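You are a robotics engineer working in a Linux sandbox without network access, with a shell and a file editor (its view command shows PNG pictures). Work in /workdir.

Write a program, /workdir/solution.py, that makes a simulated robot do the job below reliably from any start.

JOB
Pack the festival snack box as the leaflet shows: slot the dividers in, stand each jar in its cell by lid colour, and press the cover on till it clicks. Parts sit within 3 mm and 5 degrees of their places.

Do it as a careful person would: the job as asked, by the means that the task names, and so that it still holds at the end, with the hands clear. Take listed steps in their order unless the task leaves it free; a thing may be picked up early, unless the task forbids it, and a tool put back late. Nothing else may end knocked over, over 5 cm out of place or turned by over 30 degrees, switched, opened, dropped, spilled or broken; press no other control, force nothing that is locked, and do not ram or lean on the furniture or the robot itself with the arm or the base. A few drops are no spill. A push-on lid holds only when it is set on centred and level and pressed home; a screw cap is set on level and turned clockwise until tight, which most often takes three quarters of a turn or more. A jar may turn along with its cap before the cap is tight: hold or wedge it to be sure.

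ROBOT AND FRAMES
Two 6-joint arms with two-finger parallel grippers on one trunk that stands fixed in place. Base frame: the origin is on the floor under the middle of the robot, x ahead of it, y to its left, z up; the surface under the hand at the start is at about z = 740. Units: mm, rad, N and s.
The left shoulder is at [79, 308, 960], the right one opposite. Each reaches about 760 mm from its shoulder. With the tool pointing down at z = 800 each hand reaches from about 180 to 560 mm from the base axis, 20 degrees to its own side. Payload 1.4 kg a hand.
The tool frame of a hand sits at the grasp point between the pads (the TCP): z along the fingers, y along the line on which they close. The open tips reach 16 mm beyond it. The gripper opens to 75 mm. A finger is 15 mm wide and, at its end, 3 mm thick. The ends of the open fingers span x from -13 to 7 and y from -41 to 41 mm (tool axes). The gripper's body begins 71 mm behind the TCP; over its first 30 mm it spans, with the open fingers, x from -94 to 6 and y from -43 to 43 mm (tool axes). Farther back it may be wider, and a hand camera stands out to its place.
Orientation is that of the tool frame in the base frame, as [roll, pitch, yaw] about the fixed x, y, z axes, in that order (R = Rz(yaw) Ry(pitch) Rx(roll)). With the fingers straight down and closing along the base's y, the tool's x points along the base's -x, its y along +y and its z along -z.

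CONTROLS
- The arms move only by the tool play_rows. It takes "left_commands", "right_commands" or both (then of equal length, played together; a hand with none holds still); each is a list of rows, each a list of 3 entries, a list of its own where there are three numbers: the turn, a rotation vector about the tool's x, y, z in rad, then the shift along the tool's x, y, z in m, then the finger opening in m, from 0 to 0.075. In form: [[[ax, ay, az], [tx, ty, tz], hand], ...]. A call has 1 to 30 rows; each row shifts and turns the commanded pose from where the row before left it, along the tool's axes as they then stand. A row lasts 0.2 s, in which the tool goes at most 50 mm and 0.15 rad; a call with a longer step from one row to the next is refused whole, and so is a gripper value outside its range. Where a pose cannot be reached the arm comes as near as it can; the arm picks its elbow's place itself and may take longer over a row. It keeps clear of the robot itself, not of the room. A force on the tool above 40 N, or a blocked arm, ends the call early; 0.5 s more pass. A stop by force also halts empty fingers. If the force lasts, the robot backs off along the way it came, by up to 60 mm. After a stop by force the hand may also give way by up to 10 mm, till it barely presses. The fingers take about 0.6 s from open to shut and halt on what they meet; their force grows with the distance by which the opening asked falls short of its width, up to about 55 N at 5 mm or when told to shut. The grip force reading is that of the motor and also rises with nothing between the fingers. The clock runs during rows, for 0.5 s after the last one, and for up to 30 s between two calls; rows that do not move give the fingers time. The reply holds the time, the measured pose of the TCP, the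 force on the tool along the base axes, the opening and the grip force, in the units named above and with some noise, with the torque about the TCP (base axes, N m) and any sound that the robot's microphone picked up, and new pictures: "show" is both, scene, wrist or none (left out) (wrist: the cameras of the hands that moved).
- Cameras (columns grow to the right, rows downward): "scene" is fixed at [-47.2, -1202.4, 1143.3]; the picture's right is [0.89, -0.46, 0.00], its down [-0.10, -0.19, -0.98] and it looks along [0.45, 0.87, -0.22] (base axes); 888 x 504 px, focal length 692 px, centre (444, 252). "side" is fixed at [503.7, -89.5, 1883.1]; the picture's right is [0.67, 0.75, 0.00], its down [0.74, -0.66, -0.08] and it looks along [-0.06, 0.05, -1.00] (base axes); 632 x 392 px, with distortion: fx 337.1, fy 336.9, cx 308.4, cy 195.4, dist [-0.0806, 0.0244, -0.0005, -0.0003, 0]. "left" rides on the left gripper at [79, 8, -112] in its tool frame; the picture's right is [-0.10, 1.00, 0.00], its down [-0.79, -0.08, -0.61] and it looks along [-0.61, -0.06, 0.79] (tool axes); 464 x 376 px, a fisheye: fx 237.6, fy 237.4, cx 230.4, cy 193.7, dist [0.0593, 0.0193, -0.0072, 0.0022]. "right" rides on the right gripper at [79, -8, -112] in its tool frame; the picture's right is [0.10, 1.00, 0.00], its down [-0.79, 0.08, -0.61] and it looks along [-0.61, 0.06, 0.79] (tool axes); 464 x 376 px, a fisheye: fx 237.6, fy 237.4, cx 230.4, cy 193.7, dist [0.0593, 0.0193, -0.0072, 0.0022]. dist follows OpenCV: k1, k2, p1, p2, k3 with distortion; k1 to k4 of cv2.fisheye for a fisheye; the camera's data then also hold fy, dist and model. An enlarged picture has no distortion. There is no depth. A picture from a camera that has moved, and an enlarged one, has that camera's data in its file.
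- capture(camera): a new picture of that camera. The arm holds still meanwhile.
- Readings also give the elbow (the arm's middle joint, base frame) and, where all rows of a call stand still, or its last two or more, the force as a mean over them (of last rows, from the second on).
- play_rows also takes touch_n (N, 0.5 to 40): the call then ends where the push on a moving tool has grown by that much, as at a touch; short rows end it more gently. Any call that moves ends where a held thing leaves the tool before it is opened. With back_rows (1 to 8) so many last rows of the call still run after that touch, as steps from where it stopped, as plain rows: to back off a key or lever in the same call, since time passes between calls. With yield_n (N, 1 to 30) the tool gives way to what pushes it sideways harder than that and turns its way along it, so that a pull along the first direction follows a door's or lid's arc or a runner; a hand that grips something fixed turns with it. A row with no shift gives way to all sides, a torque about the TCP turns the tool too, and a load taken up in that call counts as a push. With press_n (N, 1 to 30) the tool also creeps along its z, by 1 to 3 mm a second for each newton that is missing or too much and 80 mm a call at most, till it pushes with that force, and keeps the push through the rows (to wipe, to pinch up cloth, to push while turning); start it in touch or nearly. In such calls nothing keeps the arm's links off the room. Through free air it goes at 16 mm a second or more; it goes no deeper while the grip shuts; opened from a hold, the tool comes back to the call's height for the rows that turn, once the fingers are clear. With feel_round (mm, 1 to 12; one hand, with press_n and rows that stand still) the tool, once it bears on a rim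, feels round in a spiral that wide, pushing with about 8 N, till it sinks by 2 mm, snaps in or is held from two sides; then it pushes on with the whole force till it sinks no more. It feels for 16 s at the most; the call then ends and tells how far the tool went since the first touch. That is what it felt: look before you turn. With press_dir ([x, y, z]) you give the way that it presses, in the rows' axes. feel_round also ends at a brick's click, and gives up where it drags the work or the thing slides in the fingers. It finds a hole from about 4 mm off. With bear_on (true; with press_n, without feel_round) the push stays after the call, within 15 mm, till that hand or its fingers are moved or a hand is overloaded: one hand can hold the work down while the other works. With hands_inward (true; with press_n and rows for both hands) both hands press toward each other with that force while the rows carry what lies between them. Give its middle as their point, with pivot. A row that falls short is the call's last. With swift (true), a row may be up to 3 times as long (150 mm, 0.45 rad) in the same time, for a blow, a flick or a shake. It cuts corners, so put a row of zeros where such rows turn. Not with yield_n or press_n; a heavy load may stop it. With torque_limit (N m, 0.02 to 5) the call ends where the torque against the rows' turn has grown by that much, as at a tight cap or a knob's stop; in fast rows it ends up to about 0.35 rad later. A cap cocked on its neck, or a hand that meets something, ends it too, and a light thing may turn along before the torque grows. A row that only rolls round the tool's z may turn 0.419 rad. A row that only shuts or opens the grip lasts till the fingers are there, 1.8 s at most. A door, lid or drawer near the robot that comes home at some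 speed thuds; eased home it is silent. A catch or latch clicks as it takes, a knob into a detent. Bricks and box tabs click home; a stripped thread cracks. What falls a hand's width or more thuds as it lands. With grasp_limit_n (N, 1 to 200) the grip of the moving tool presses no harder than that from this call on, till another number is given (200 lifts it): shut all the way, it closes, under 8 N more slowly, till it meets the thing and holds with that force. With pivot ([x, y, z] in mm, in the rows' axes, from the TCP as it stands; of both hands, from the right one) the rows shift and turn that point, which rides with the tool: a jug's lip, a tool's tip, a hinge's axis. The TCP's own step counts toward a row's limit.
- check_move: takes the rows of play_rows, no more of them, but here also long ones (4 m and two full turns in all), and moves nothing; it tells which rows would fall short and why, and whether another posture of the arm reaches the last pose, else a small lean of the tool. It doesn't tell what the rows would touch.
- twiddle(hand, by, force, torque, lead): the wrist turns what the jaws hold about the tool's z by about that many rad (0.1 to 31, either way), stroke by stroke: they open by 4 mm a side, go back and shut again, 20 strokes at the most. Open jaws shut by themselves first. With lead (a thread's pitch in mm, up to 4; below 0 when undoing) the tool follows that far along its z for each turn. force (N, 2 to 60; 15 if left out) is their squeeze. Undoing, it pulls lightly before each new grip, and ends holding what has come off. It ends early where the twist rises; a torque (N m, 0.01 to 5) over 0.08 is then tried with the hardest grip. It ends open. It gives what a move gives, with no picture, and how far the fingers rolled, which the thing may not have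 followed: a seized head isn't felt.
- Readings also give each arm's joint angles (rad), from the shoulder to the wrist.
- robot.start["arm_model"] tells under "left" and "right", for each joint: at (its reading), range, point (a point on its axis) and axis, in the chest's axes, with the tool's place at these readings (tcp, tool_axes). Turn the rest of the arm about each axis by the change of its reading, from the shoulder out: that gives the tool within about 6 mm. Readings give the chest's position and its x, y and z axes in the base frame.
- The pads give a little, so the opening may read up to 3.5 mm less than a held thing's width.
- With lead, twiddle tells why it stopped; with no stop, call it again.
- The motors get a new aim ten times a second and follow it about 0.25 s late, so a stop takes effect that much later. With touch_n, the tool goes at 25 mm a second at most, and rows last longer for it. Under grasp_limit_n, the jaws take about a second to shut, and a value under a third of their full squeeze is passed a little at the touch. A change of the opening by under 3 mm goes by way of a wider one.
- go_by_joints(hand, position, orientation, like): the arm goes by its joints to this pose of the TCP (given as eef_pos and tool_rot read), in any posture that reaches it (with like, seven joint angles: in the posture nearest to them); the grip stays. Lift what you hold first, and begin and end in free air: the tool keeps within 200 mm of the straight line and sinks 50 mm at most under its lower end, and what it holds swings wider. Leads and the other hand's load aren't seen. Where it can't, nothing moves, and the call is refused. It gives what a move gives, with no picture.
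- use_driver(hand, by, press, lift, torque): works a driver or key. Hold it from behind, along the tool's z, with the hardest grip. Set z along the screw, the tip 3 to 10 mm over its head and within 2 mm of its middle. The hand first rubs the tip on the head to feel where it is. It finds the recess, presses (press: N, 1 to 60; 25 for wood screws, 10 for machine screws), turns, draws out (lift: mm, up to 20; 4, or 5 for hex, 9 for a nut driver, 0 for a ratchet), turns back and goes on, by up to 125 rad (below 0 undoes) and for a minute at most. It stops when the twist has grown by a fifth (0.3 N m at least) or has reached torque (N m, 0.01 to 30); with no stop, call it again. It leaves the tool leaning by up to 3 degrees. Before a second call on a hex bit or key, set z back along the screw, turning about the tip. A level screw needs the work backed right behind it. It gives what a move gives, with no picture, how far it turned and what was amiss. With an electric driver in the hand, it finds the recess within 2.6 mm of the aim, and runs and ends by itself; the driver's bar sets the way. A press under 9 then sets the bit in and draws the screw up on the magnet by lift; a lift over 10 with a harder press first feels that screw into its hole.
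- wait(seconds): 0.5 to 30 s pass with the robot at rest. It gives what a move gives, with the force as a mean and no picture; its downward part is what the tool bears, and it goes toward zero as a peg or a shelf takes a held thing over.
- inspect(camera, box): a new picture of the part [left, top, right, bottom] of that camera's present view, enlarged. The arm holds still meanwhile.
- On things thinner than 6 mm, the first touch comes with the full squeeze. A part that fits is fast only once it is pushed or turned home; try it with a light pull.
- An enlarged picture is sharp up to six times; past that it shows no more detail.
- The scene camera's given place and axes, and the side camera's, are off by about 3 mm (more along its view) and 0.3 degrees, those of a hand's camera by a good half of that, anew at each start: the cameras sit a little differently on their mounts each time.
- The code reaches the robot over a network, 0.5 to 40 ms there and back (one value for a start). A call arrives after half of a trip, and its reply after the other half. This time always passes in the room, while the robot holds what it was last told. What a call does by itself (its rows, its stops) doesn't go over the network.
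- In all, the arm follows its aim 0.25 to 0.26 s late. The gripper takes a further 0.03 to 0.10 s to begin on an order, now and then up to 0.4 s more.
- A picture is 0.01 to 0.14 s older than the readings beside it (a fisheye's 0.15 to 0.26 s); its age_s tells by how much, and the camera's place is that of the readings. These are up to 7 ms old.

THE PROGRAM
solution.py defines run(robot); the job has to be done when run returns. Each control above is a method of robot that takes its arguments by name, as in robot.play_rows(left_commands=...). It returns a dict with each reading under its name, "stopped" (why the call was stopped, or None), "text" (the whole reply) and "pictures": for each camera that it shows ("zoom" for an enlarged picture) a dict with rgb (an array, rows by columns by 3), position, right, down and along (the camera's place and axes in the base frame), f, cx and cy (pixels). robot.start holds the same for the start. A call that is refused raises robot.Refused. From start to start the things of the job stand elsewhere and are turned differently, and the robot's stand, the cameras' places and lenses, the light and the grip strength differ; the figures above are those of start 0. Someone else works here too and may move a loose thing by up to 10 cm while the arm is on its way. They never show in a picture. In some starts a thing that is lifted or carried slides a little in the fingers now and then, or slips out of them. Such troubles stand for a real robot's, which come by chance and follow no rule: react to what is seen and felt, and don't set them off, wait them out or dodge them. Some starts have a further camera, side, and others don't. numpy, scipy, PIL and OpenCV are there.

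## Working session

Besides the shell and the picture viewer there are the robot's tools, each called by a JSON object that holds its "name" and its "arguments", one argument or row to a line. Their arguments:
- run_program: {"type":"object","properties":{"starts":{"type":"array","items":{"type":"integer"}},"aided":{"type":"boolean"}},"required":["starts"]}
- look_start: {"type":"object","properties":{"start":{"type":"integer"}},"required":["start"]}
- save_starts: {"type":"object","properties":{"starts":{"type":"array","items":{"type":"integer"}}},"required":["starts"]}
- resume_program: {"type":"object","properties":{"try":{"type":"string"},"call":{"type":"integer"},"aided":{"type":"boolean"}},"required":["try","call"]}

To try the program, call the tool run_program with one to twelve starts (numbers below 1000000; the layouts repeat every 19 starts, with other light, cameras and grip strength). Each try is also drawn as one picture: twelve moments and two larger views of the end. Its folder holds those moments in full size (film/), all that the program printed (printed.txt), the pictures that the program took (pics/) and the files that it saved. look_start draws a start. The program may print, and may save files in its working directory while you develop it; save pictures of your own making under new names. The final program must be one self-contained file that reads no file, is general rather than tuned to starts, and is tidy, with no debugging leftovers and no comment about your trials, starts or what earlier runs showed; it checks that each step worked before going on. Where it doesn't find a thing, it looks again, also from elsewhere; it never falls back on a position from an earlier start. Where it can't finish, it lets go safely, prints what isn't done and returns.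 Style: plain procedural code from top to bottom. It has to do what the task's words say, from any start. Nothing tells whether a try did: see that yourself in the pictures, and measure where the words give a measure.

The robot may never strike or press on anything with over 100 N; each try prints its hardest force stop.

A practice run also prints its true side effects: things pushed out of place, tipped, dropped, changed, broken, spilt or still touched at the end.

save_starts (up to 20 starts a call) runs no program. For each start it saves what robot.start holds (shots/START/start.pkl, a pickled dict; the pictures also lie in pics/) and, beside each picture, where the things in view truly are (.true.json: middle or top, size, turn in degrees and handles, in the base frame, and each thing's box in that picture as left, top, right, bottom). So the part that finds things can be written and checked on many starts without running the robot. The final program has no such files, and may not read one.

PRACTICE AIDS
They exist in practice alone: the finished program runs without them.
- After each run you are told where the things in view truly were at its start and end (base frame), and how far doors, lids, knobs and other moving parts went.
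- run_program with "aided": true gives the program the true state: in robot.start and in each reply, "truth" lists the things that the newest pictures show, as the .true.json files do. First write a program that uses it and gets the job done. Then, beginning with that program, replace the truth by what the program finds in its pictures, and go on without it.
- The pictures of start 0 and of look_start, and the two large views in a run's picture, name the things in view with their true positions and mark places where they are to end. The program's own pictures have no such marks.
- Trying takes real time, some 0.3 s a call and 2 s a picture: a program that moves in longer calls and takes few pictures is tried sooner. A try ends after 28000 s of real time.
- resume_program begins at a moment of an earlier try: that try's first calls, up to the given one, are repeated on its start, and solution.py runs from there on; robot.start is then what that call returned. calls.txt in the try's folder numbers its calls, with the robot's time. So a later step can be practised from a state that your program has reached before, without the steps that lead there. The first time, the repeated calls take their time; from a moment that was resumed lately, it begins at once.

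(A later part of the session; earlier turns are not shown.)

```bash
cd /workdir; cat my/dev.py; echo -----; cat my/x8.py; echo ------; cat my/plantest.py; echo -----; cat my/dbg.py; echo -----; cat my/ed.py; echo; echo -----; cat my/show.py; echo ----; cat my/fake.py; cat my/names.py
```

```text
# ======== development only: tracing
import os,pickle,time,inspect as _insp,traceback
np.set_printoptions(precision=1,suppress=True,linewidth=250)
_T=dict(n=0,f=None,truth=None,t0=time.time(),reply={},clock=0)
def _tr(*a):
    if _T['f'] is None: _T['f']=open('trace.txt','w')
    print(_T['n'],*a,file=_T['f'],flush=True)
def _v(T): d=untwist(T);return f"{d[:3]}{np.degrees(d[3:])}"
class _Robot:
    def __init__(s,r): s.r=r;s.start=r.start;s.Refused=r.Refused
    def __getattr__(s,k):
        def f(**kw):
            _T['n']+=1
            try: r=getattr(s.r,k)(**kw)
            except s.Refused as e: _tr('REFUSED',k,e);raise
            _T['reply']=r;_T['clock']=r.get('clock',_T['clock'])
            if r.get('stopped'): _tr('STOP',r['stopped'])
            for l in r['text'].splitlines():
                if any(x in l for x in('sound','click','thud','out of reach','crack')): _tr('NOTE',l)
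            return r
        return f
def _wrap(name,after=None,before=None):
    f=globals()[name]
    def g(*a,**k):
        b=before(*a,**k) if before else None
        r=f(*a,**k)
        if after: after(r,b,*a,**k)
        return r
    globals()[name]=g
def _snap(w): return pickle.dumps({k:v for k,v in w.items() if k!='robot'})
def _after_look(pic,b,w,hand,*a,**k):
    r=_T['reply'];shot={k:v for k,v in r['pictures']['zoom'].items() if k!='rgb'}
    with open('snaps.pkl','ab') as f: pickle.dump(dict(n=_T['n'],w=b,hand=hand,shot=shot,truth=r.get('truth')),f)
    s=' '.join(f"{n.replace(' ','')}{'' if ok else '!'}:{f['share']:.2f}/{f['marks']}"+(f"/z{length(f['z']):.0f}" if length(f['z'])>3 else '') for n,ok,f,d in pic.get('fits',[]) if f['marks']>=10 and (not ok or length(f['z'])>3 or n in('box',_T.get('name'))))
    n=_T.get('name')
    if n in w['kind']:
        T=pose(w,n);k=w['kind'][n];c=apply(place_of(w,n),[0,0,26 if k in COLOURS else 14])
        s+=f" | at {c} tilt{np.degrees(T[2,:2])}"
        if _T.get('goal') is not None and length((T-_T['goal'])[:2,3])<20: s+=f" off{(place_of(w,n)-_T['place'])[:3,3]}"
        tr=[t for t in r.get('truth') or [] if 'centre' in t]
        if tr:
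            t=min(tr,key=lambda t:length(t['centre']-_T['origin']-c))['centre']-_T['origin']
            if length(t-c)<20 and k!='cover': s+=f" E{c-t}"
        if w['parent'][n]: s+=f" pad{apply(inv(w['value'][n]),PAD)}"
    _tr('look',hand[0],s)
_wrap('look',_after_look,lambda w,*a,**k:_snap(w))
def _after_follow(r,b,w,hand,path,*a,**k):
    T=pose(w,hand);goal=_T['leg'];_tr('move',hand[0],len(path),goal[:3,3].round(),'err',(T-goal)[:3,3],np.degrees(rotvec(T[:3,:3]@goal[:3,:3].T)),'F',w['arm'][hand]['force'].round(),'w',w['arm'][hand]['width'])
_wrap('follow',_after_follow)
_wrap('leg',lambda r,b,w,hand,start,goal,*a,**k:_T.update(leg=goal))
def _after_play(r,b,w,hand,aims):
    a=w['arm'][hand]
    with open('plays.pkl','ab') as f: pickle.dump(dict(n=_T['n'],hand=hand,q0=b,aims=np.array(aims),q=a['q'],lead=a['lead'],kind=w['kind'].get(a['holds']),weight=a['weight'],force=a['force'],ok=r,by=[f.function for f in _insp.stack(0)[2:9] if f.function!='g']),f)
_wrap('play',_after_play,lambda w,hand,aims:w['arm'][hand]['q'])
_wrap('forget',lambda r,b,w,name:_tr('FORGET',name,w['lost_at'][name]))
_wrap('read_leaflet',lambda r,b,w:_tr('LEAFLET',r and ''.join(c[0] for c in r)))
_wrap('plan_relay',lambda r,b,*a:_tr('RELAY',r[0] is not None and r[0][:2,3],r[1]['cost']))
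for _p in ('put_jar','put_divider','put_cover'): _wrap(_p,lambda r,b,w,name,hand,place,plan:_tr('PUT',name,r,'cost',round(plan['cost'],1),'lean',plan['lean'],'off',name in w['kind'] and (place_of(w,name)-place)[:3,3]))
_wrap('settle',lambda r,b,w,hand,goal,pts,within:_T['n']>b[0] and _tr('settle',hand[0],r,_T['n']-b[0],np.array(b[1]),np.array(misfit(pose(w,hand),goal,pts))),lambda w,hand,goal,pts,within:(_T['n'],misfit(pose(w,hand),goal,pts)))
_wrap('push',lambda r,b,w,hand,forces,*a,**k:_tr('push',max(forces),'d',(pose(w,hand)-b[1])[:3,3],'F',w['arm'][hand]['force']),lambda w,hand,*a,**k:(w['arm'][hand]['q'],pose(w,hand)))
_wrap('set_gap',lambda r,b,w,hand,gap:_tr('gap',gap,w['arm'][hand]['width'],_T['reply'].get(hand+'_grasp_force'),'moved',(pose(w,hand)-b)[:3,3]),lambda w,hand,gap:pose(w,hand))
_wrap('discover',lambda r,b,w,pic,*a:len(b[0])<len(w['wanted']) and _tr('discover',[(n,pose(w,n)[:2,3].round().tolist()) for n in w['kind'] if n not in b[0]],'rejected',[(n,round(float(f['share']),2),f['count']) for n,ok,f,d in pic.get('fits',[])[b[1]:] if not ok and f['share']>.45],round(time.time()-b[2],1)),lambda w,pic,*a:(set(w['kind']),len(pic.get('fits',[])),time.time()))
def _before_take(w,name,hand,tool,*a):
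    _T['name']=name;_tr('== TAKE',name,hand,tool[:3,3].round(),'tilt',round(np.degrees(np.arcsin(-tool[2,0]))),'heading',round(np.degrees(np.arctan2(-tool[0,1],tool[1,1]))),'t',_T['clock'])
_wrap('take',lambda r,*a:r is True or _tr('TAKE ->',r),_before_take)
def _before_pack(w,kind,place,*a): _T['goal']=pose(w,'box')@place;_T['place']=place;_T['w']=w;_tr('==== PACK',kind,place[:2,3],'box',pose(w,'box')[:2,3],round(np.degrees(yaw_of(pose(w,'box'))),2))
_wrap('pack',lambda r,*a:r or _tr('PACK FAILED'),_before_pack)
_run=run
def run(robot):
    pickle.dump(robot.start,open('start.pkl','wb'))
    tr=[t['centre'] for t in robot.start.get('truth') or [] if 'long' in str(t.get('name',t))]
    _T['origin']=np.array(min(tr))+[175,0,-14] if tr else np.zeros(3)
    try: _run(_Robot(robot))
    finally: _tr('END real',round(time.time()-_T['t0']),'cpu',round(time.process_time()))
def _resume(robot,run,n):
    """the world as it was at the look with call number n (before that look was taken in)"""
    with open(f'/workdir/runs/{run}/snaps.pkl','rb') as f:
        while True:
            s=pickle.load(f)
            if s['n']==n: break
    w=pickle.loads(s['w']);w['robot']=robot;robot.start=pickle.load(open(f'/workdir/runs/{run}/start.pkl','rb'))
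    pickle.dump(robot.start,open('start.pkl','wb'));_T['n']=n
    for k,v in new_world(robot).items(): w.setdefault(k,v)
    return w
-----
def _scene(robot,pt,half=22):
    s=robot.start['pictures']['scene'];P=apply(inv(camera_frame(s)),pt);u,v=(P[:2]/P[2]*s['f']+[s['cx'],s['cy']]).astype(int).tolist()
    robot.inspect(camera='scene',box=[u-74,v-42,u+74,v+42])
    robot.inspect(camera='right',box=[135,25,335,187])
def _force(w,hand,Fs):
    q=w['arm'][hand]['q'];play(w,hand,[q+np.array(F)@jacobian(hand,q,PAD)[:3]/STIFFNESS for F in Fs]);_tr('force',Fs,w['arm'][hand]['force'],_T['reply'].get('left_mean force'))
def _run(robot):
    w=_resume(robot,'017_start6',711);hand='left';name='cover 17';_T['name']=name
    w['wanted']={n:k for n,k in w['kind'].items()}
    place=shift(z=25);_T['goal']=pose(w,'box')@place;_T['place']=place
    pt=[567,50,785];arm=w['arm'][hand];arm.update(holds=None,weight=0)
    set_gap(w,hand,55);_scene(robot,pt)
    set_gap(w,hand,0)
    still=[[[0,0,0],[0,0,0],0.0]]
    R=forward(hand,w['arm'][hand]['q'])[:3,:3]
    d=(R.T@[0,0,-1]).round(3).tolist()
    for f in (8,11,14,17,20,23,26,30):
        r=robot.play_rows(left_commands=still*15,press_n=f,bear_on=True,press_dir=d)
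        _tr(f,{k:v for k,v in r.items() if 'right' not in k and k not in('text','pictures','chest axes','left_elbow','chest position') and 'joint' not in k})
        _scene(robot,pt)
    r=robot.play_rows(left_commands=still*15,press_n=2,press_dir=d)
    _tr(f,{k:v for k,v in r.items() if 'right' not in k and k not in('text','pictures','chest axes','left_elbow','chest position') and 'joint' not in k})
    _scene(robot,pt)
    r=robot.play_rows(left_commands=still*3)
    _tr(f,{k:v for k,v in r.items() if 'right' not in k and k not in('text','pictures','chest axes','left_elbow','chest position') and 'joint' not in k})
    note_reply(w,hand,r);reset_commands(w);_tr(_T['reply']['text'][:300])
    set_gap(w,hand,55);_scene(robot,pt)
    move(w,hand,shift(z=55)@pose(w,hand))
------
exec(open('/workdir/my/dbg.py').read())
def true_world(s):
    start=pickle.load(open(f'shots/{s}/start.pkl','rb'))
    w=new_world(types.SimpleNamespace(start=start));tr={}
    for f in glob.glob(f'shots/{s}/**/*.true.json',recursive=True):
        J=json.load(open(f));J=J if isinstance(J,list) else J['things']
        for t in J:
            if t['name'] in KIND: tr[tuple(t['centre'])]=t
    X0=min(k[0] for k,t in tr.items() if t['name']=='long divider')+175;Y0=[k[1] for k,t in tr.items() if t['name']=='long divider'][0]
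    for n,k,T in [('box','box',shift(X0,Y0,BOARD)),('cover 1','cover',shift(X0+13,Y0+290,BOARD))]+[(f"{KIND[t['name']]} {i}",KIND[t['name']],shift(c[0],c[1],BOARD,np.pi/2)) for i,(c,t) in enumerate(tr.items())]:
        set_state(w,n,T,[0]*6);w['kind'][n]=k
    return w
def descr(w,h,T):
    return f"h{np.degrees(np.arctan2(-T[0,1],T[1,1])):.0f}/e{np.degrees(joints_for(w,h,T)[2]):.0f}"
if __name__=='__main__':
  for s in map(int,sys.argv[1:]):
    w=true_world(s);plan=read_leaflet(w);B=pose(w,'box');t0=time.time();out=[]
    goals=[('long',shift(x,0,FLOOR,np.pi/2)) for x in (29,-29)]+[('short',shift(0,y,FLOOR)) for y in (-58,0,58)]+[(c,shift(58-58*i,87-58*j,FLOOR)) for i,r in enumerate(plan) for j,c in enumerate(r)]+[('cover',shift(z=23))]
    for k,G in goals:
        P=[(plan_transfer(w,n,pose(w,n),B@G),n) for n in w['kind'] if w['kind'][n]==k and n not in w['packed']]
        if not P: continue
        (c,h,a,b),n=min(P,key=lambda p:p[0][0])
        w['value'][n]=B@G;w['packed'][n]=G
        out.append(f"{k[:2]} -" if h is None else f"{k[:2]} {h[0]} c{c:.1f} t{np.degrees(np.arcsin(-a[2,0])):.0f} {descr(w,h,a)} {descr(w,h,b)}"+(f" a{apply(inv(B@G)@b,PAD)[0]:.0f} l{b[2,1]:.2f}" if k in HALF_LENGTH else ''))
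    print(s,B[:2,3],round(time.time()-t0),' | '.join(out))
-----
import sys,pickle,time,glob,types,copy,os,json
for _f in sorted(glob.glob('/workdir/src/p*.py')): exec(compile(open(_f).read(),_f,'exec'))
np.set_printoptions(precision=2,suppress=True,linewidth=180)
def draw(pic,txt='',sc=1):
    im=np.ascontiguousarray(pic['rgb'][:,:,::-1].astype(np.uint8))
    if sc!=1: im=cv2.resize(im,None,fx=sc,fy=sc,interpolation=cv2.INTER_CUBIC)
    for name,seen,f,d in pic.get('fits',[]):
        if d is None: continue
        for p,g in zip(*d[:2]): cv2.circle(im,tuple(np.rint(((p+.5)*sc-.5)*16).astype(int)),14,((255,255,0) if seen else (0,0,0)) if g else (255,0,255),-1,cv2.LINE_AA,4)
    cv2.putText(im,txt,(3,im.shape[0]-8),0,.5,(255,255,255),1)
    return im
def mont(ims,cols=4,out='/workdir/my/a.png',sc=1):
    ims=list(ims);h=max(i.shape[0] for i in ims);W=max(i.shape[1] for i in ims)
    ims=[np.pad(i,((0,h-i.shape[0]),(0,W-i.shape[1]),(0,0))) for i in ims]
    while len(ims)%cols: ims.append(ims[0]*0)
    M=np.vstack([np.hstack(ims[i:i+cols]) for i in range(0,len(ims),cols)])
    cv2.imwrite(out,cv2.resize(M,None,fx=sc,fy=sc,interpolation=cv2.INTER_AREA))
KIND={'long divider':'long','short divider':'short','boondi jar':'blue','laddu jar':'yellow','murukku jar':'green','chegodi jar':'red'}
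def snaps(run):
    run=glob.glob(f'/workdir/runs/{run}')[0];start=pickle.load(open(run+'/start.pkl','rb'))
    files=sorted(glob.glob(run+'/pics/*_zoom.png'),key=lambda f:int(os.path.basename(f).split('_')[0]))
    with open(run+'/snaps.pkl','rb') as f:
        for file in files:
            try: s=pickle.load(f)
            except EOFError: return
            s['run']=run;s['file']=file;s['start']=start;yield s
def load(s):
    w=pickle.loads(s['w']);w['robot']=types.SimpleNamespace(start=s['start'])
    f=s['file']
    return w,picture_of(w,s['hand'],dict(s['shot'],rgb=cv2.imread(f)[:,:,::-1]))
-----
import re,glob
def _file(a):
    fs=[f for f in sorted(glob.glob('/workdir/src/p*.py')) if a in open(f).read()];assert len(fs)==1,(a,fs);return fs[0]
def sub(a,b,p=None):
    p=p or _file(a);s=open(p).read();assert s.count(a)==1,(p,a,s.count(a));open(p,'w').write(s.replace(a,b))
def subf(name,new):
    p=_file('def '+name+'(');s=open(p).read()
    m=re.compile(r'^def '+name+r'\(.*?\n(?=\n\n|\Z)',re.S|re.M).search(s);assert m,name
    open(p,'w').write(s[:m.start()]+new.lstrip('\n')+s[m.end():] if new else s[:m.start()]+s[m.end()+2:])

-----
exec(open('/workdir/my/dbg.py').read())
run=sys.argv[1];ns=list(map(int,sys.argv[2].split(',')));sc=float(sys.argv[3]) if len(sys.argv)>3 else 1;ims=[]
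for s in snaps(run):
    if s['n'] in ns:
        w,pic=load(s)
        if len(sys.argv)<5: measure_all(w,pic)
        ims.append(draw(pic,str(s['n']),sc))
mont(ims,min(len(ims),int(4.1/sc)))
----
# a smoke test with a robot that follows its commands and shows one fixed picture
import os;os.makedirs('/tmp/f',exist_ok=True);os.chdir('/tmp/f')
exec(open('/workdir/solution.py').read())
class R:
    Refused=KeyError
    def __init__(s):
        s.start=pickle.load(open('/workdir/shots/12/start.pkl','rb'));s.T={h:forward(h,read_joints(s.start,h)) for h in HANDS}
        s.pic=[m for m in pickle.load(open('/workdir/runs/004_start12/log.pkl','rb')) if m['kind']=='pic' and m['cam']=='right']
    def play_rows(s,**k):
        r=dict(stopped=None,text='')
        for h in HANDS:
            for a,t,g in k.get(h+'_commands',[]):
                assert length(a)<=.15 and length(t)<=.05;s.T[h]=s.T[h]@frame(rot(a),np.array(t)*1000);r[h+'_width']=g*1000
            q=inverse(h,s.T[h])*[-SIDE[h],1,1,1,SIDE[h],SIDE[h]]+np.array([0,0,1,1,1,0])*np.pi/2
            r.update({h+'_joint angles':np.insert(q,2,0),h+'_eef_pos':s.T[h][:3,3],h+'_force':[0,0,0]})
        return r
    def inspect(s,camera,box): return dict(text='',pictures=dict(zoom=s.pic[1]['pic']))
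r=R();w=new_world(_Robot(r));print(find_box(w),pose(w,'box')[:3,3]);w["wanted"]={k:k for k in SHAPES};discover(w,look(w,"right"))
# undefined / unused global names in solution.py
import ast,builtins,symtable,sys
src=open('/workdir/solution.py').read();top=symtable.symtable(src,'s','exec')
defined={s.get_name() for s in top.get_symbols() if s.is_assigned() or s.is_imported() or s.is_namespace()}
used=set()
def walk(t):
    for s in t.get_symbols():
        if s.is_referenced() and (s.is_global() or t is top): used.add(s.get_name())
        if t is not top and t.get_type()=='function' and s.is_local() and not s.is_referenced() and s.get_name()!='_' and not any(s.get_name() in [x.get_name() for x in c.get_symbols()] for c in t.get_children()) and not s.get_name().startswith('.'): print('unused local',t.get_name(),s.get_name())
    for c in t.get_children(): walk(c)
walk(top)
print('undefined',sorted(n for n in used-defined if not hasattr(builtins,n)))
print('unused',sorted(defined-used))
```

```bash
cd /workdir; cat my/src_before_recovery/p7_plan.py; ls runs/017_start6 runs/017_start12; tail -30 runs/017_start12/trace.txt | cut -c1-220
```

```text
# ---------------------------------------------------------------- choosing a grasp

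GRIP_HEIGHT = dict(long=20.5, short=20.5, cover=58.0, **dict.fromkeys(COLOURS, 44.5))
GRIP_WIDTH = dict(long=3.0, short=3.0, cover=30.0, **dict.fromkeys(COLOURS, 44.0))
OPEN_GAP = dict(long=20.0, short=20.0, cover=55.0, **dict.fromkeys(COLOURS, 53.0))
WEIGHT = dict(long=0.2, short=0.15, cover=1.9, **dict.fromkeys(COLOURS, 0.45))


def grip_frame(kind, heading, tilt, along=0.0):
    """The tool's pose in the frame of the part that it holds."""
    R = tool_axes(heading, tilt)
    return frame(R, [along, 0, GRIP_HEIGHT[kind]] - R @ PAD)


def pose_cost(w, hand, T, points, things):
    cost = strain(w, hand, T)
    if cost == np.inf:
        return cost
    room = clearance(apply(T, points), things)
    return max(cost, strain(w, hand, shift(z=38) @ T)) + (max(7 - room, 0) / 3) ** 2 if room > -1 else np.inf


def plan_transfer(w, name, source, goal):
    """The easiest way to take a part from source to goal: its cost, the hand, and the tool's pose at each end."""
    kind, things = w['kind'][name], obstacles(w, name)
    headings = np.arange(24) * np.pi / 12
    turns = [shift(yaw=turn) for turn in (headings if kind in COLOURS else (0, np.pi))]
    if kind in COLOURS:
        grips = itertools.product([0], np.arange(0, 0.95, 0.1), [0], [0])
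    elif kind == 'cover':
        grips = itertools.product(headings[:12], np.arange(0, 0.75, 0.1), [0], [0])
    else:
        alongs = (-20, -42, -74, 20) if kind == 'long' else (0, -52)
        grips = itertools.product([0], np.arange(0, 0.75, 0.1), alongs, sorted(np.arange(-5, 6) * 0.03, key=abs))
    points = {hand: hand_points(w, hand, OPEN_GAP[kind]) for hand in HANDS}
    best = dict(cost=np.inf)
    for hand, (heading, tilt, along, lean) in itertools.product(HANDS, grips):
        plan = dict(cost=2 * tilt ** 2 + (along / 60) ** 2 + (along > 0) + 50 * abs(lean), name=name, hand=hand, lean=abs(lean))
        grip = grip_frame(kind, heading, tilt, along)
        for end, T in (('put', goal), ('take', source)):
            if plan['cost'] < best['cost']:
                poses = [T @ turn @ frame(rot([lean * (end == 'put'), 0, 0]), 0) @ grip for turn in turns]
                costs = [pose_cost(w, hand, tool, points[hand], things) for tool in poses]
                plan.update({'cost': plan['cost'] + min(costs), end: poses[np.argmin(costs)]})
        if plan['cost'] < best['cost']:
            best = plan
    return best


def plan_relay(w, name, goal):
    """A free spot among the parts at which one hand can leave a jar for the other, and the way there."""
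    box = pose(w, 'box')
    area = ConvexHull(np.vstack([apply(T, FEET[kind])[:, :2] for kind, T in w['layout']])).equations
    racks = [BLOCK[kind]['planes'] @ inv(T) for kind, T in w['layout'] if kind in HALF_LENGTH]
    things = obstacles(w, name)[1:] + racks + [BLOCK['box']['planes'] @ inv(box)]
    spots = [box @ shift(x, y) for x in range(-200, 100, 20) for y in range(-400, 400, 20)]
    spots = [T for T in spots if np.max(area @ [*T[:2, 3], 1]) < -JAR[0] and clearance(T[None, :3, 3], things) > 2 * JAR[0]]
    for T in sorted(spots, key=lambda T: max(length(T[:3, 3] - SHOULDER[hand]) for hand in HANDS))[:15]:
        plan = plan_transfer(w, name, pose(w, name), T)
        if plan['cost'] + plan_transfer(w, name, T, goal)['cost'] < np.inf:
            return inv(box) @ T, plan
    return None, dict(cost=np.inf)


runs/017_start12:
calls.txt
film
film.png
pics
plays.pkl
printed.txt
snaps.pkl
solution.py
start.pkl
trace.txt

runs/017_start6:
calls.txt
film
film.png
pics
plays.pkl
printed.txt
snaps.pkl
solution.py
start.pkl
trace.txt
235 discover [] rejected [] 1.0
235 look l box:0.80/298 short2:0.57/47 short3!:0.40/57 | at [  0.5 -58.7  60.6] tilt[0.3 0.3] off[ 0.5 -0.8 42.6] E[-2.5  0.3 -2.4] pad[-2.3 -0.4 23.6]
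236 discover [] rejected [] 0.7
236 look r box:0.89/256 short2:0.74/84 | at [  0.4 -58.7  60.8] tilt[0.2 0.1] off[ 0.4 -0.7 42.8] E[-2.6  0.3 -2.2] pad[-2.4 -0.4 23.5]
237 move l 26 [513.  -8. 805.] err [ 4.  -8.9  8.2] [-1.6 -1.4 -0.3] F [-1.  1.  7.] w 2.0
238 move l 6 [513.  -8. 829.] err [ 2.  -0.8  1.2] [-0.2 -0.1  0.3] F [-0.  0. -2.] w 2.0
239 discover [] rejected [] 0.8
239 look l box:0.79/296 short2:0.53/45 short3!:0.36/50 | at [  1.4 -59.1  61.2] tilt[1.  0.8] off[ 1.2 -1.3 43.2] E[-3.6  0.9 -1.8] pad[-2.5 -0.6 23.5]
240 discover [] rejected [] 0.7
240 look r box:0.90/253 short2:0.73/86 | at [  2.2 -59.1  61.3] tilt[-0.3  0.5] off[ 2.3 -1.2 43.3] E[-2.8 -0.1 -1.7] pad[-2.  -0.7 23.4]
244 settle l True 4 [3.2 1.7] [1.1 1.7]
245 discover [] rejected [] 0.7
245 look l box:0.82/284 short2!:0.33/49 short2:0.48/48 short3!:0.42/69 | at [  1.9 -58.2  59.5] tilt[0.2 1.5] off[ 1.8 -0.6 41.5] E[-1.1 -0.2 -3.5] pad[ 0.  -0.8 25.4]
246 discover [] rejected [] 0.7
246 look r box:0.89/253 green14:1.00/32/z3 short2!:0.87/83/z4 short2:0.89/85 | at [  4.8 -57.9  61.1] tilt[0.4 1. ] off[ 4.7 -0.1 43.1] E[ 1.8  0.1 -1.9] pad[ 3.  -0.6 23.8]
248 settle l True 2 [4.8 1.7] [1.  1.9]
249 discover [] rejected [] 0.7
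249 look l box:0.83/299 short2!:0.36/42 short2:0.62/47/z4 | at [ -4.7 -55.4  62.2] tilt[ 3.2 -2.7] off[-5.5  3.2 44.3] E[-3.7  1.6 -0.8] pad[-2.4 -0.1 22.3]
250 discover [] rejected [] 0.7
250 look r box:0.91/258 green14:1.00/32/z3 short2:0.77/81 | at [ -2.  -55.8  60.1] tilt[ 0.3 -3.3] off[-2.   3.  42.1] E[-1.   1.2 -2.9] pad[-0.1 -0.6 24.2]
252 settle l True 2 [3.6 0.6] [1.  2.2]
253 discover [] rejected [('short 3', 0.46, 31)] 0.7
253 look l box:0.84/282 short2:0.47/45 short3!:0.46/68 | at [ -0.1 -59.3  61. ] tilt[ 1.1 -0.6] off[-0.4 -1.2 43. ] E[-1.1  0.7 -3. ] pad[-0.4 -0.6 24. ]
254 discover [] rejected [] 0.8
254 look r box:0.90/259 short2:0.68/84 | at [ -0.1 -59.3  61.1] tilt[ 1.  -0.5] off[-0.3 -1.2 43.1] E[-1.1  0.7 -2.9] pad[-0.4 -0.6 23.8]
255 move l 26 [511.  -7. 805.] err [ 0.5 -0.7  8.4] [-0.7 -0.3  0.2] F [ 2. -2.  0.] w 2.0
256 move l 5 [511.  -7. 829.] err [ 0.8 -0.2 -1.2] [-0.  -0.1  0.3] F [ 0.  0. -2.] w 2.0
256 PUT short 2 False cost 0.9 lean 0.0 off [ 0.8 -0.2 40.8]
256 PACK FAILED
256 END real 1258 cpu 109
```

```bash
cd /workdir; grep -v "discover \[\] rejected \[\]" runs/017_start12/trace.txt | sed -n 1,175p | cut -c1-200 | grep -E "==|PUT|TAKE|FORGET|push|gap|move . 2[0-9]|FAILED|STOP" | head -80; echo; grep -E "====|PUT|TAKE ->|FORGET|FAILED|STOP|RELAY" runs/017_start6/trace.txt | cut -c1-150
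```

```text
8 move l 27 [503.  59. 862.] err [-1.   2.1 -2.5] [ 0.2  0.2 -0.2] F [ 4. -3.  1.] w 75.0
12 move r 23 [446.   6. 938.] err [-0.6  4.   1.2] [ 0.5 -0.5  0.1] F [-6. -3. -1.] w 75.0
16 move r 26 [496.  19. 862.] err [-0.   1.1 -1.9] [-0.3  0.2 -0.1] F [5. 3. 1.] w 75.0
18 move r 20 [541.  41. 916.] err [-0.3  0.8 -2.9] [-0.1  0.3  0.3] F [4. 4. 0.] w 75.0
29 move l 21 [331.  60. 953.] err [-3.4  0.4 -0.4] [-0.4  0.3  0.1] F [-3.  2. -1.] w 75.0
34 ==== PACK long [29.  0.] box [513.5  49.5] -0.01
34 == TAKE long 0 left [339.  73. 780.] tilt 29 heading -90 t 99.8
36 move l 28 [339.  73. 835.] err [-2.2  1.7 -1.9] [ 0.1 -0.2 -0.1] F [ 0. -0.  1.] w 75.0
40 gap 0.0 2.0 60.4 moved [ 0.5 -0.4  0. ]
41 move l 24 [542.  73. 829.] err [-0.4 -0.7  0.3] [ 0.1 -0.2 -0.1] F [-1. -1.  2.] w 2.0
42 move r 21 [391. -51. 961.] err [-2.4  0.2 -2.2] [0.4 0.7 0.4] F [-1. -1.  1.] w 75.0
48 move l 26 [543.  74. 804.] err [-0.2  1.3 -7.9] [-0.5  0.1  0.1] F [-3.  1.  0.] w 2.0
50 push 6 d [-0.7 -0.4 -0.2] F [-3.1  0.8 -0.1]
51 gap 20.0 20.1 0.1 moved [ 0.1 -0.4  0.2]
54 PUT long 0 True cost 1.3 lean 0.0 off [-0.3  0.5 -0.2]
54 ==== PACK long [-29.   0.] box [513.5  49.5] -0.01
54 == TAKE long 1 left [377.  70. 780.] tilt 6 heading -90 t 143.9
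55 move r 21 [ 190. -500.  980.] err [-2.7 -1.4  0.4] [-0.4  0.7  0. ] F [ 0.  1. -1.] w 75.0
60 gap 0.0 1.9 59.8 moved [-0.4 -0.1 -0.3]
61 move l 20 [484.  70. 830.] err [-0.1 -0.  -2.4] [-0.3 -0.1 -0. ] F [ 1. -1.  1.] w 1.9
62 move r 22 [293. -99. 967.] err [-2.9  5.3  3.4] [0.9 0.8 1. ] F [2. 1. 1.] w 75.0
65 move l 25 [485.  70. 804.] err [-1.1 -0.5 -5.7] [ 0.2 -0.3 -0. ] F [ 2. -1.  0.] w 1.9
67 push 6 d [0.6 0.9 0. ] F [-0.6  1.6  0.7]
68 gap 20.0 19.9 0.1 moved [1.  0.2 0.1]
71 PUT long 1 True cost 0.3 lean 0.0 off [-0.1  0.3 -0.3]
71 ==== PACK short [  0. -58.] box [513.5  49.5] -0.01
71 == TAKE short 3 left [329. 327. 780.] tilt 23 heading 90 t 185.6
72 move r 22 [ 190. -500.  980.] err [-2.4  0.6  0.5] [-0.5  0.8  0. ] F [-0.  3. -2.] w 75.0
78 gap 0.0 2.0 59.9 moved [ 0.1 -0.1 -0. ]
81 move r 21 [ 336. -114.  932.] err [-4.1  3.5  1.9] [0.9 0.5 1. ] F [2. 0. 0.] w 75.0
87 move l 26 [510.  -8. 804.] err [-1.4 -0.1 -4.7] [-0.9  0.6  0.1] F [-5.  3.  1.] w 2.0
89 push 6 d [-0.6 -0.5  0. ] F [-0.1  0.   0.1]
90 gap 20.0 20.1 0.0 moved [0.1 0.  0.1]
93 PUT short 3 False cost 0.9 lean 0.0 off [-0.2 -0.1 -2.7]
93 == TAKE short 3 right [510.  -9. 781.] tilt 23 heading 0 t 242.4
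95 move l 29 [190. 500. 980.] err [-0.8 -0.9  0.5] [ 0.3 -0.1  0.1] F [1. 2. 1.] w 20.1
97 TAKE -> False
97 == TAKE short 3 right [510.  -9. 781.] tilt 23 heading 0 t 255.2
99 TAKE -> False
99 == TAKE short 3 right [510.  -9. 781.] tilt 23 heading 0 t 257.4
101 FORGET short 3 [513.3  -8.6 752. ]
101 TAKE -> False
117 move l 21 [331.  60. 953.] err [-0.4 -1.5 -0.3] [-0.2  0.4  0.2] F [-2.  2. -2.] w 75.0
138 move r 23 [ 190. -500.  980.] err [-1.3 -0.8  1.3] [-0.3 -0.1 -0.1] F [ 2. -1.  2.] w 75.0

38 ==== PACK long [29.  0.] box [574.4  58. ] 0.95
53 PUT long 0 True cost 8.1 lean 0.09 off [-0.1 -0.  -0.1]
53 ==== PACK long [-29.   0.] box [574.4  58. ] 0.95
74 PUT long 1 True cost 1.4 lean 0.0 off [-0.2  0.5 -0.1]
74 ==== PACK short [  0. -58.] box [574.4  58. ] 0.95
98 PUT short 4 False cost 1.6 lean 0.0 off [ 0.  -0.4 -3.2]
117 PUT short 4 False cost 1.3 lean 0.0 off [-0.1 -0.4 -3.7]
135 PUT short 4 False cost 1.3 lean 0.0 off [ 0.  -0.4 -3.6]
156 PUT short 4 False cost 1.3 lean 0.0 off [-0.4  0.  -3.1]
181 PUT short 4 True cost 1.2 lean 0.0 off [-0.2  0.1 -0.6]
181 ==== PACK short [0. 0.] box [574.4  58. ] 0.95
200 PUT short 2 False cost 1.1 lean 0.0 off [-0.3 -0.1 -3.4]
218 PUT short 2 False cost 0.6 lean 0.0 off [-0.  -0.4 -3. ]
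246 PUT short 2 False cost 0.6 lean 0.0 off [-0.  -0.2 -2.9]
268 PUT short 2 False cost 0.6 lean 0.0 off [-0.3 -0.1 -3.7]
292 PUT short 2 False cost 0.6 lean 0.0 off [-0.4  0.  -3.5]
310 PUT short 2 False cost 0.6 lean 0.0 off [-0.1 -0.3 -3.2]
310 PACK FAILED
310 ==== PACK short [ 0. 58.] box [574.4  58. ] 0.95
334 PUT short 2 False cost 0.6 lean 0.0 off [ 0.  -0.6 -2.5]
355 PUT short 2 False cost 0.4 lean 0.0 off [-0.4 -0.4 -2.7]
373 PUT short 2 False cost 0.4 lean 0.0 off [-0.3 -0.  -3.2]
395 PUT short 2 False cost 0.4 lean 0.0 off [ 0.  -0.4 -2.3]
413 PUT short 2 False cost 0.4 lean 0.0 off [-0.  -0.5 -2.7]
437 PUT short 2 False cost 0.4 lean 0.0 off [ 0.1 -0.5 -2.5]
437 PACK FAILED
437 ==== PACK blue [58. 87.] box [574.4  58. ] 0.95
459 PUT blue 16 True cost 2.8 lean 0 off [ 1.3 -0.9  0. ]
459 ==== PACK yellow [58. 29.] box [574.4  58. ] 0.95
466 TAKE -> False
471 TAKE -> False
476 TAKE -> False
482 TAKE -> False
488 TAKE -> False
494 TAKE -> False
494 PACK FAILED
494 ==== PACK green [ 58. -29.] box [574.4  58. ] 0.95
506 PUT green 12 True cost 1.3 lean 0 off [-0.3 -0.   0. ]
506 ==== PACK red [ 58. -87.] box [574.4  58. ] 0.95
525 PUT red 13 True cost 1.8 lean 0 off [-0.6 -0.5  0. ]
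525 ==== PACK green [ 0. 87.] box [574.4  58. ] 0.95
541 PUT green 7 True cost 1.3 lean 0 off [0.5 0.  0. ]
541 ==== PACK red [ 0. 29.] box [574.4  58. ] 0.95
556 PUT red 8 False cost 0.7 lean 0 off [-1.5  1.4  0. ]
571 PUT red 8 True cost 1.0 lean 0 off [0.6 0.2 0. ]
571 ==== PACK red [  0. -29.] box [574.4  58. ] 0.95
588 PUT red 10 True cost 1.1 lean 0 off [0.5 0.2 0. ]
588 ==== PACK green [  0. -87.] box [574.4  58. ] 0.95
600 PUT green 9 True cost 0.8 lean 0 off [-0.5 -1.   0. ]
600 ==== PACK red [-58.  87.] box [574.4  58. ] 0.95
611 FORGET cover 17 [582.5 349.7 752. ]
616 PUT red 11 True cost 2.0 lean 0 off [1.  0.3 0. ]
616 ==== PACK green [-58.  29.] box [574.4  58. ] 0.95
634 PUT green 14 True cost 0.9 lean 0 off [-1.  -0.7  0. ]
634 ==== PACK yellow [-58. -29.] box [574.4  58. ] 0.95
650 PUT yellow 6 True cost 0.6 lean 0 off [0.2 0.1 0. ]
650 ==== PACK blue [-58. -87.] box [574.4  58. ] 0.95
665 PUT blue 5 True cost 0.6 lean 0 off [-1.1 -0.   0. ]
665 ==== PACK cover [0. 0.] box [574.4  58. ] 0.95
680 FORGET short 2 [573.9 115.7 752. ]
716 STOP stopped in row 6 (left hand): the arm was blocked; the commanded pose is now the measured one
719 STOP stopped in row 9 (left hand): the arm was blocked; the commanded pose is now the measured one
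726 PUT cover 17 False cost 0.7 lean 0 off [0.1 0.  2.3]
785 STOP stopped in row 6 (left hand): the arm was blocked; the commanded pose is now the measured one
788 STOP stopped in row 9 (left hand): the arm was blocked; the commanded pose is now the measured one
795 PUT cover 17 False cost 0.7 lean 0 off [ 0.5 -0.4  1.9]
874 PUT cover 17 False cost 0.7 lean 0 off [-1.1  0.8 15.3]
874 PACK FAILED
```

```bash
cd /workdir; awk '$1>=459 && $1<=476' runs/017_start6/trace.txt | cut -c1-220; echo; awk '$1>=665 && $1<=727' runs/017_start6/trace.txt | grep -v discover | cut -c1-230
```

```text
459 look l box:0.85/135 short2:0.61/28/z5 blue16:1.00/39 | at [59.3 86.1 30. ] tilt[0. 0.] off[ 1.3 -0.9  0. ]
459 PUT blue 16 True cost 2.8 lean 0 off [ 1.3 -0.9  0. ]
459 ==== PACK yellow [58. 29.] box [574.4  58. ] 0.95
459 == TAKE yellow 6 left [ 433. -263.  801.] tilt 52 heading -60 t 1055.2
461 move l 30 [ 433. -263.  856.] err [ 0.7 -0.   3.2] [-0.1  0.1 -0.2] F [-0. -1.  2.] w 74.9
462 look l yellow6:0.97/38 | at [-143.7 -324.4   26. ] tilt[0. 0.] E[1.3 0.6 0. ]
463 move l 8 [ 433. -263.  801.] err [0.7 0.2 3.7] [-0.1  0.1  0.1] F [ 0. -0.  1.] w 53.0
464 move l 4 [ 433. -263.  801.] err [0.6 0.4 1.4] [-0.1  0.2  0.1] F [0. 0. 1.] w 53.0
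464 settle l True 1 [0.8 3.7] [0.8 1.4]
465 look l yellow6!:0.59/29 green9!:0.57/28 | at [-143.7 -324.4   26. ] tilt[0. 0.] E[1.3 0.6 0. ]
466 move l 8 [ 434. -263.  858.] err [-0.1  0.7 -5.7] [ 0.6  0.3 -0.1] F [-0.  1. -2.] w 53.0
466 TAKE -> False
466 == TAKE yellow 6 left [ 433. -263.  801.] tilt 52 heading -60 t 1071.6
467 move l 3 [ 433. -263.  856.] err [ 0.8  1.2 -4.6] [0.5 0.3 0. ] F [ 4. -5. -1.] w 74.9
468 look l yellow6:1.00/36 | at [-143.7 -324.    26. ] tilt[0. 0.] E[1.3 1.  0. ]
469 move l 7 [ 433. -263.  801.] err [-1.2  0.5  1.2] [ 0.3  0.3 -0.1] F [-1.  1.  0.] w 53.0
470 look l yellow6!:0.53/32 green9!:0.57/28 | at [-143.7 -324.    26. ] tilt[0. 0.] E[1.3 1.  0. ]
471 move l 8 [ 433. -262.  859.] err [-0.5 -0.  -5. ] [0.3 0.5 0.1] F [ 0.  0. -2.] w 53.0
471 TAKE -> False
471 == TAKE yellow 6 left [ 433. -263.  801.] tilt 52 heading -60 t 1079.5
472 move l 3 [ 433. -263.  856.] err [-0.2  1.4 -4.8] [0.6 0.7 0. ] F [ 2. -4. -1.] w 74.9
473 look l yellow6:1.00/37 | at [-143.7 -324.    26. ] tilt[0. 0.] E[1.3 1.  0. ]
474 move l 7 [ 433. -263.  801.] err [-1.1 -1.1  1.1] [ 0.2 -0.  -0.2] F [-0.  0.  1.] w 53.0
475 look l yellow6!:0.48/29 green9!:0.57/28 | at [-143.7 -324.    26. ] tilt[0. 0.] E[1.3 1.  0. ]
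476 move l 8 [ 433. -264.  858.] err [ 2.2  1.4 -3.7] [0.5 0.3 0. ] F [-1. -0. -1.] w 53.0
476 TAKE -> False
476 == TAKE yellow 6 left [ 433. -263.  801.] tilt 52 heading -60 t 1087.3

665 look r box:0.51/161 blue5:0.97/37 short4!:0.55/11 long1!:0.40/20 long0!:0.43/14 | at [-59.1 -87.   30. ] tilt[0. 0.] off[-1.1 -0.   0. ] E[0.9 1.  0. ]
665 PUT blue 5 True cost 0.6 lean 0 off [-1.1 -0.   0. ]
665 ==== PACK cover [0. 0.] box [574.4  58. ] 0.95
666 move r 27 [ 190. -500.  980.] err [ 1.1 -1.1 -1. ] [0.  0.  0.1] F [ 2. -2.  2.] w 53.3
667 move l 16 [520. 335. 944.] err [ 5.1 -0.5 -1.4] [-0.2 -0.6  0.2] F [-5.  0. -1.] w 74.9
668 look l box:0.78/99 long1!:0.50/16 cover17!:0.42/449 cover17!:0.14/270 | at [-59.1 -87.   30. ] tilt[0. 0.] E[0.9 1.  0. ]
669 move l 9 [532. 297. 941.] err [ 0.9  1.  -3.2] [-0.1  0.1 -0. ] F [ 3. -0. -0.] w 74.9
670 look l box:0.70/57 long1!:0.62/13 long0!:0.50/12 | at [-59.1 -87.   30. ] tilt[0. 0.] E[0.9 1.  0. ]
670 == TAKE cover 17 left [579. 351. 817.] tilt 29 heading -14 t 1543.9
671 move l 18 [579. 351. 872.] err [ 1.2  0.6 -0.8] [ 0.2  0.1 -0.1] F [0. 0. 2.] w 74.9
672 look l box:0.91/70 cover17:0.72/341 | at [ 13.3 291.7  14. ] tilt[0. 0.]
673 move l 8 [579. 351. 817.] err [0.6 1.  0.8] [-0.1 -0.1  0.2] F [0. 0. 2.] w 55.0
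674 look l box:0.89/46 cover17:0.69/308 | at [ 13.2 291.7  14. ] tilt[0. 0.]
675 gap 0.0 28.8 60.0 moved [-0.3 -0.6 -0.4]
676 move l 22 [569.  57. 890.] err [ 0.3 -3.4  1.2] [-0.2  0.3 -0.2] F [ 1.  0. -1.] w 28.8
677 move r 22 [371. -74. 972.] err [ 1.6 -0.7  1.9] [ 0.1 -0.4 -0.1] F [2. 1. 2.] w 74.9
678 look l box!:0.34/152 cover17:0.79/272 short2!:0.25/57 green7!:0.55/38 long0!:0.36/33 | at [-1.1 -2.8 87. ] tilt[1.6 1.6] off[-0.7 -2.4 48. ] pad[ 1.3 -0.3 59.3]
679 look r box:0.64/197 cover17:0.51/474 short4!:0.42/19 long0!:0.47/15 | at [-1.2 -2.6 87.2] tilt[1.5 1.6] off[-0.8 -2.2 48.2] pad[ 1.3 -0.5 59.2]
680 FORGET short 2 [573.9 115.7 752. ]
680 look l box!:0.37/153 cover17:0.78/275 long1!:0.44/54 short2!:0.13/52 green7!:0.55/38 long0!:0.39/33 | at [-1.2 -2.6 87. ] tilt[1.5 1.6] off[-0.8 -2.2 48. ] pad[ 1.3 -0.5 59.3]
681 look r box:0.63/193 cover17:0.51/476 short4!:0.42/19 long0!:0.47/15 | at [-1.2 -2.5 87. ] tilt[1.5 1.6] off[-0.9 -2.1 48. ] pad[ 1.4 -0.6 59.3]
682 move l 17 [568.  55. 863.] err [-0.1 -0.6 -4.2] [-0.1  0.2  0.2] F [ 5. -2. -2.] w 28.8
683 move l 5 [568.  55. 863.] err [-0.9 -0.5 -1.8] [-0.   0.5  0.2] F [-1.  1. -4.] w 28.8
684 settle l True 3 [ 2.3 29. ] [0.7 1.5]
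685 look l box!:0.17/121 cover17:0.59/254 long1!:0.24/51 long0!:0.44/32 short2!:0.04/25 | at [-2.  -3.1 57.8] tilt[1.7 1.4] off[-1.5 -2.8 18.8] pad[ 1.2 -0.6 59.3]
686 look r box!:0.36/121 short4!:0.00/16 cover17:0.46/389 long1!:0.25/16 red13!:0.56/27 red8!:0.58/33 long0!:0.35/17 | at [-2.  -3.  57.9] tilt[1.7 1.4] off[-1.5 -2.7 18.9] pad[ 1.1 -0.6 59.2]
687 move l 9 [568.  55. 849.] err [ 0.2 -0.3  1.3] [-0.1 -0.1  0.1] F [-0.  0.  2.] w 28.8
688 look l box!:0.01/98 cover17!:0.28/144 cover17!:0.39/151 long1!:0.30/44 long0!:0.38/32 | at [-2.6 -2.7 45.9] tilt[1.8 1.3] off[-2.2 -2.4  6.9] pad[ 1.1 -0.6 59.2]
689 look r box!:0.41/117 short4!:0.24/17 long1!:0.29/17 cover17:0.51/312 red13!:0.58/31 red8!:0.44/27 long0!:0.35/17 | at [-1.5 -2.8 47.5] tilt[2.1 1.3] off[-1.  -2.5  8.5] pad[ 0.3 -0.6 57.6]
690 move l 13 [574.  62. 845.] err [-3.2 -3.9  0.3] [-1.   0.8 -0.3] F [-4.  1. -1.] w 28.8
691 look l box!:0.03/67 cover17:0.47/142 short4!:0.73/11 short2!:0.26/65 | at [ 0.7  0.4 43.2] tilt[0.6 0.3] off[0.8 0.4 4.2] pad[ 0.2 -0.5 58.1]
692 look r box!:0.29/149 short4!:0.22/18 long1!:0.35/17 cover17:0.70/287 red10!:0.53/38 red8!:0.46/26 long0!:0.35/17 | at [ 0.7  0.5 43.3] tilt[0.5 0.3] off[0.8 0.6 4.3] pad[ 0.2 -0.7 58. ]
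693 move l 21 [573.  60. 839.] err [-0.3 -0.8  7.4] [-0.8  0.2 -0.1] F [-4.  2.  1.] w 28.8
694 look l box!:0.08/90 cover17:0.49/131 short4!:0.73/11 short2!:0.27/59 | at [ 1.1  0.3 43.1] tilt[-0.3 -0.7] off[1.  0.2 4.1] pad[ 0.2 -0.6 58.1]
695 look r box!:0.30/127 short4!:0.11/18 long1!:0.31/16 cover17:0.75/263 red10!:0.50/38 red8!:0.46/26 long0!:0.35/17 | at [ 1.1  0.4 43.2] tilt[-0.3 -0.7] off[1.  0.2 4.2] pad[ 0.2 -0.7 58.1]
696 move l 6 [569.  57. 862.] err [-1.6  0.8 -6.3] [-0.3  0.7 -0. ] F [ 6. -3. -2.] w 28.8
697 look l box!:0.13/106 cover17:0.46/171 long1!:0.29/45 short2!:0.00/35 short2!:0.24/51 | at [-2.8 -0.2 52. ] tilt[1.1 1.2] off[-2.6  0.1 13. ] pad[ 0.2 -0.7 58.2]
698 look r box!:0.36/118 short4!:0.18/17 cover17:0.59/322 long1!:0.35/17 red13!:0.59/32 red8!:0.52/27 long0!:0.35/17 | at [-2.8 -0.1 52. ] tilt[1.1 1.2] off[-2.6  0.2 13. ] pad[ 0.2 -0.7 58.2]
699 move l 6 [567.  55. 862.] err [ 0.4  1.2 -1.8] [-0.2  0.6  0.4] F [-1.  0. -4.] w 28.8
700 settle l True 2 [2.4 8.6] [0.8 3.2]
701 look l box!:0.19/133 cover17:0.57/238 long1!:0.24/49 long0!:0.44/34 short2!:0.17/47 | at [-1.6 -1.9 57.4] tilt[1.4 1.2] off[-1.2 -1.6 18.4] pad[ 0.3 -0.7 58.2]
702 look r box:0.49/113 short4!:0.06/16 cover17:0.50/364 long1!:0.35/17 red13!:0.46/28 red8!:0.58/33 long0!:0.35/17 | at [-1.6 -1.8 57.4] tilt[1.4 1.2] off[-1.3 -1.5 18.4] pad[ 0.3 -0.8 58.2]
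703 move l 9 [567.  55. 848.] err [1.3 0.4 2.3] [-0.2 -0.1 -0.1] F [ 1. -1. -1.] w 28.8
704 look l box!:0.13/98 cover17!:0.35/147 cover17!:0.42/153 long1!:0.30/43 long0!:0.38/32 | at [-1.6 -2.  46.9] tilt[1.8 1.2] off[-1.2 -1.7  7.9] pad[ 0.3 -0.8 58.2]
705 look r box!:0.33/139 short4!:0.17/18 long1!:0.38/16 cover17:0.56/304 red8!:0.50/26 long0!:0.35/17 | at [-0.2 -2.1 47.1] tilt[2.1 1.2] off[ 0.3 -1.8  8.2] pad[-0.9 -0.6 58. ]
706 move l 12 [573.  62. 846.] err [-2.2 -3.7  2. ] [-1.   0.5 -0.2] F [-3.  1. -1.] w 28.8
707 look l box!:0.13/108 cover17!:0.43/148/z3 cover17:0.46/151 short4!:0.54/13 | at [ 0.8  0.5 44.7] tilt[1.1 0.5] off[1.1 0.6 5.7] pad[ 0.3 -0.6 58.5]
708 look r box!:0.26/136 short4!:0.11/18 long1!:0.35/17 cover17:0.57/294 red10!:0.58/38 red8!:0.50/26 long0!:0.35/17 | at [ 0.9  0.7 45. ] tilt[0.8 0.5] off[1.1 0.8 6. ] pad[ 0.  -0.8 58.2]
709 move l 21 [573.  60. 839.] err [ 0.2 -1.   6.5] [-0.5  0.2 -0.1] F [-8.  2. -0.] w 28.8
710 look l box!:0.11/79 cover17:0.48/128 short4!:0.70/10 short2!:0.26/58 | at [ 1.6  0.2 42.7] tilt[-0.3 -0.5] off[1.5 0.1 3.7] pad[ 0.2 -0.7 58.2]
711 look r box!:0.29/135 short4!:0.18/17 long1!:0.35/17 red10!:0.46/39 cover17:0.79/250 red8!:0.46/24 long0!:0.35/17 | at [ 1.6  0.3 42.8] tilt[-0.3 -0.5] off[1.5 0.2 3.8] pad[ 0.2 -0.8 58.2]
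712 push 8 d [-0.3  1.6 -0.5] F [-1.1 -1.   4.2]
713 push 12 d [-1.  -0.  -1.4] F [-0.5 -0.9  8. ]
714 push 16 d [-1.3  1.3 -1.5] F [-0.9 -1.1 13.3]
715 push 20 d [-1.3 -0.6 -2.1] F [-0.2 -1.3 16.8]
716 STOP stopped in row 6 (left hand): the arm was blocked; the commanded pose is now the measured one
718 push 25 d [ 2.7 -2.7  4.2] F [-1.  -0.3  2.7]
719 STOP stopped in row 9 (left hand): the arm was blocked; the commanded pose is now the measured one
721 push 30 d [0.1 0.7 0. ] F [-0.3 -1.4  2.1]
722 push 8 d [-0.6 -1.4  0. ] F [-1.2 -0.2 -2.1]
723 gap 55.0 54.7 0.1 moved [ 1.7 -0.7  0.6]
724 move l 8 [573.  57. 900.] err [1.8 0.5 1.8] [-0.1 -0.4  0.1] F [-3.  2. -1.] w 54.7
725 look l box!:0.29/139 red11!:0.58/12 cover17:0.75/122 green7!:0.59/34 short2!:0.11/85 short2!:0.13/104 short2!:0.12/69 short2!:0.13/102 | at [ 0.1 -0.2 41. ] tilt[-0.1 -0.1] off[ 0.1 -0.2  2. ]
726 look r box!:0.43/132 short4!:0.32/19 long1!:0.35/17 red10!:0.58/38 cover17:0.64/343 red8!:0.46/26 long0!:0.35/17 | at [ 0.1  0.1 41.3] tilt[-0.2 -0.2] off[0.1 0.  2.3]
726 PUT cover 17 False cost 0.7 lean 0 off [0.1 0.  2.3]
726 == TAKE cover 17 left [571.  60. 844.] tilt 29 heading -29 t 1662.3
727 move r 22 [ 190. -500.  980.] err [-1.3  1.2  0.3] [-0.1 -0.1  0. ] F [-0.  2. -1.] w 74.9
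```

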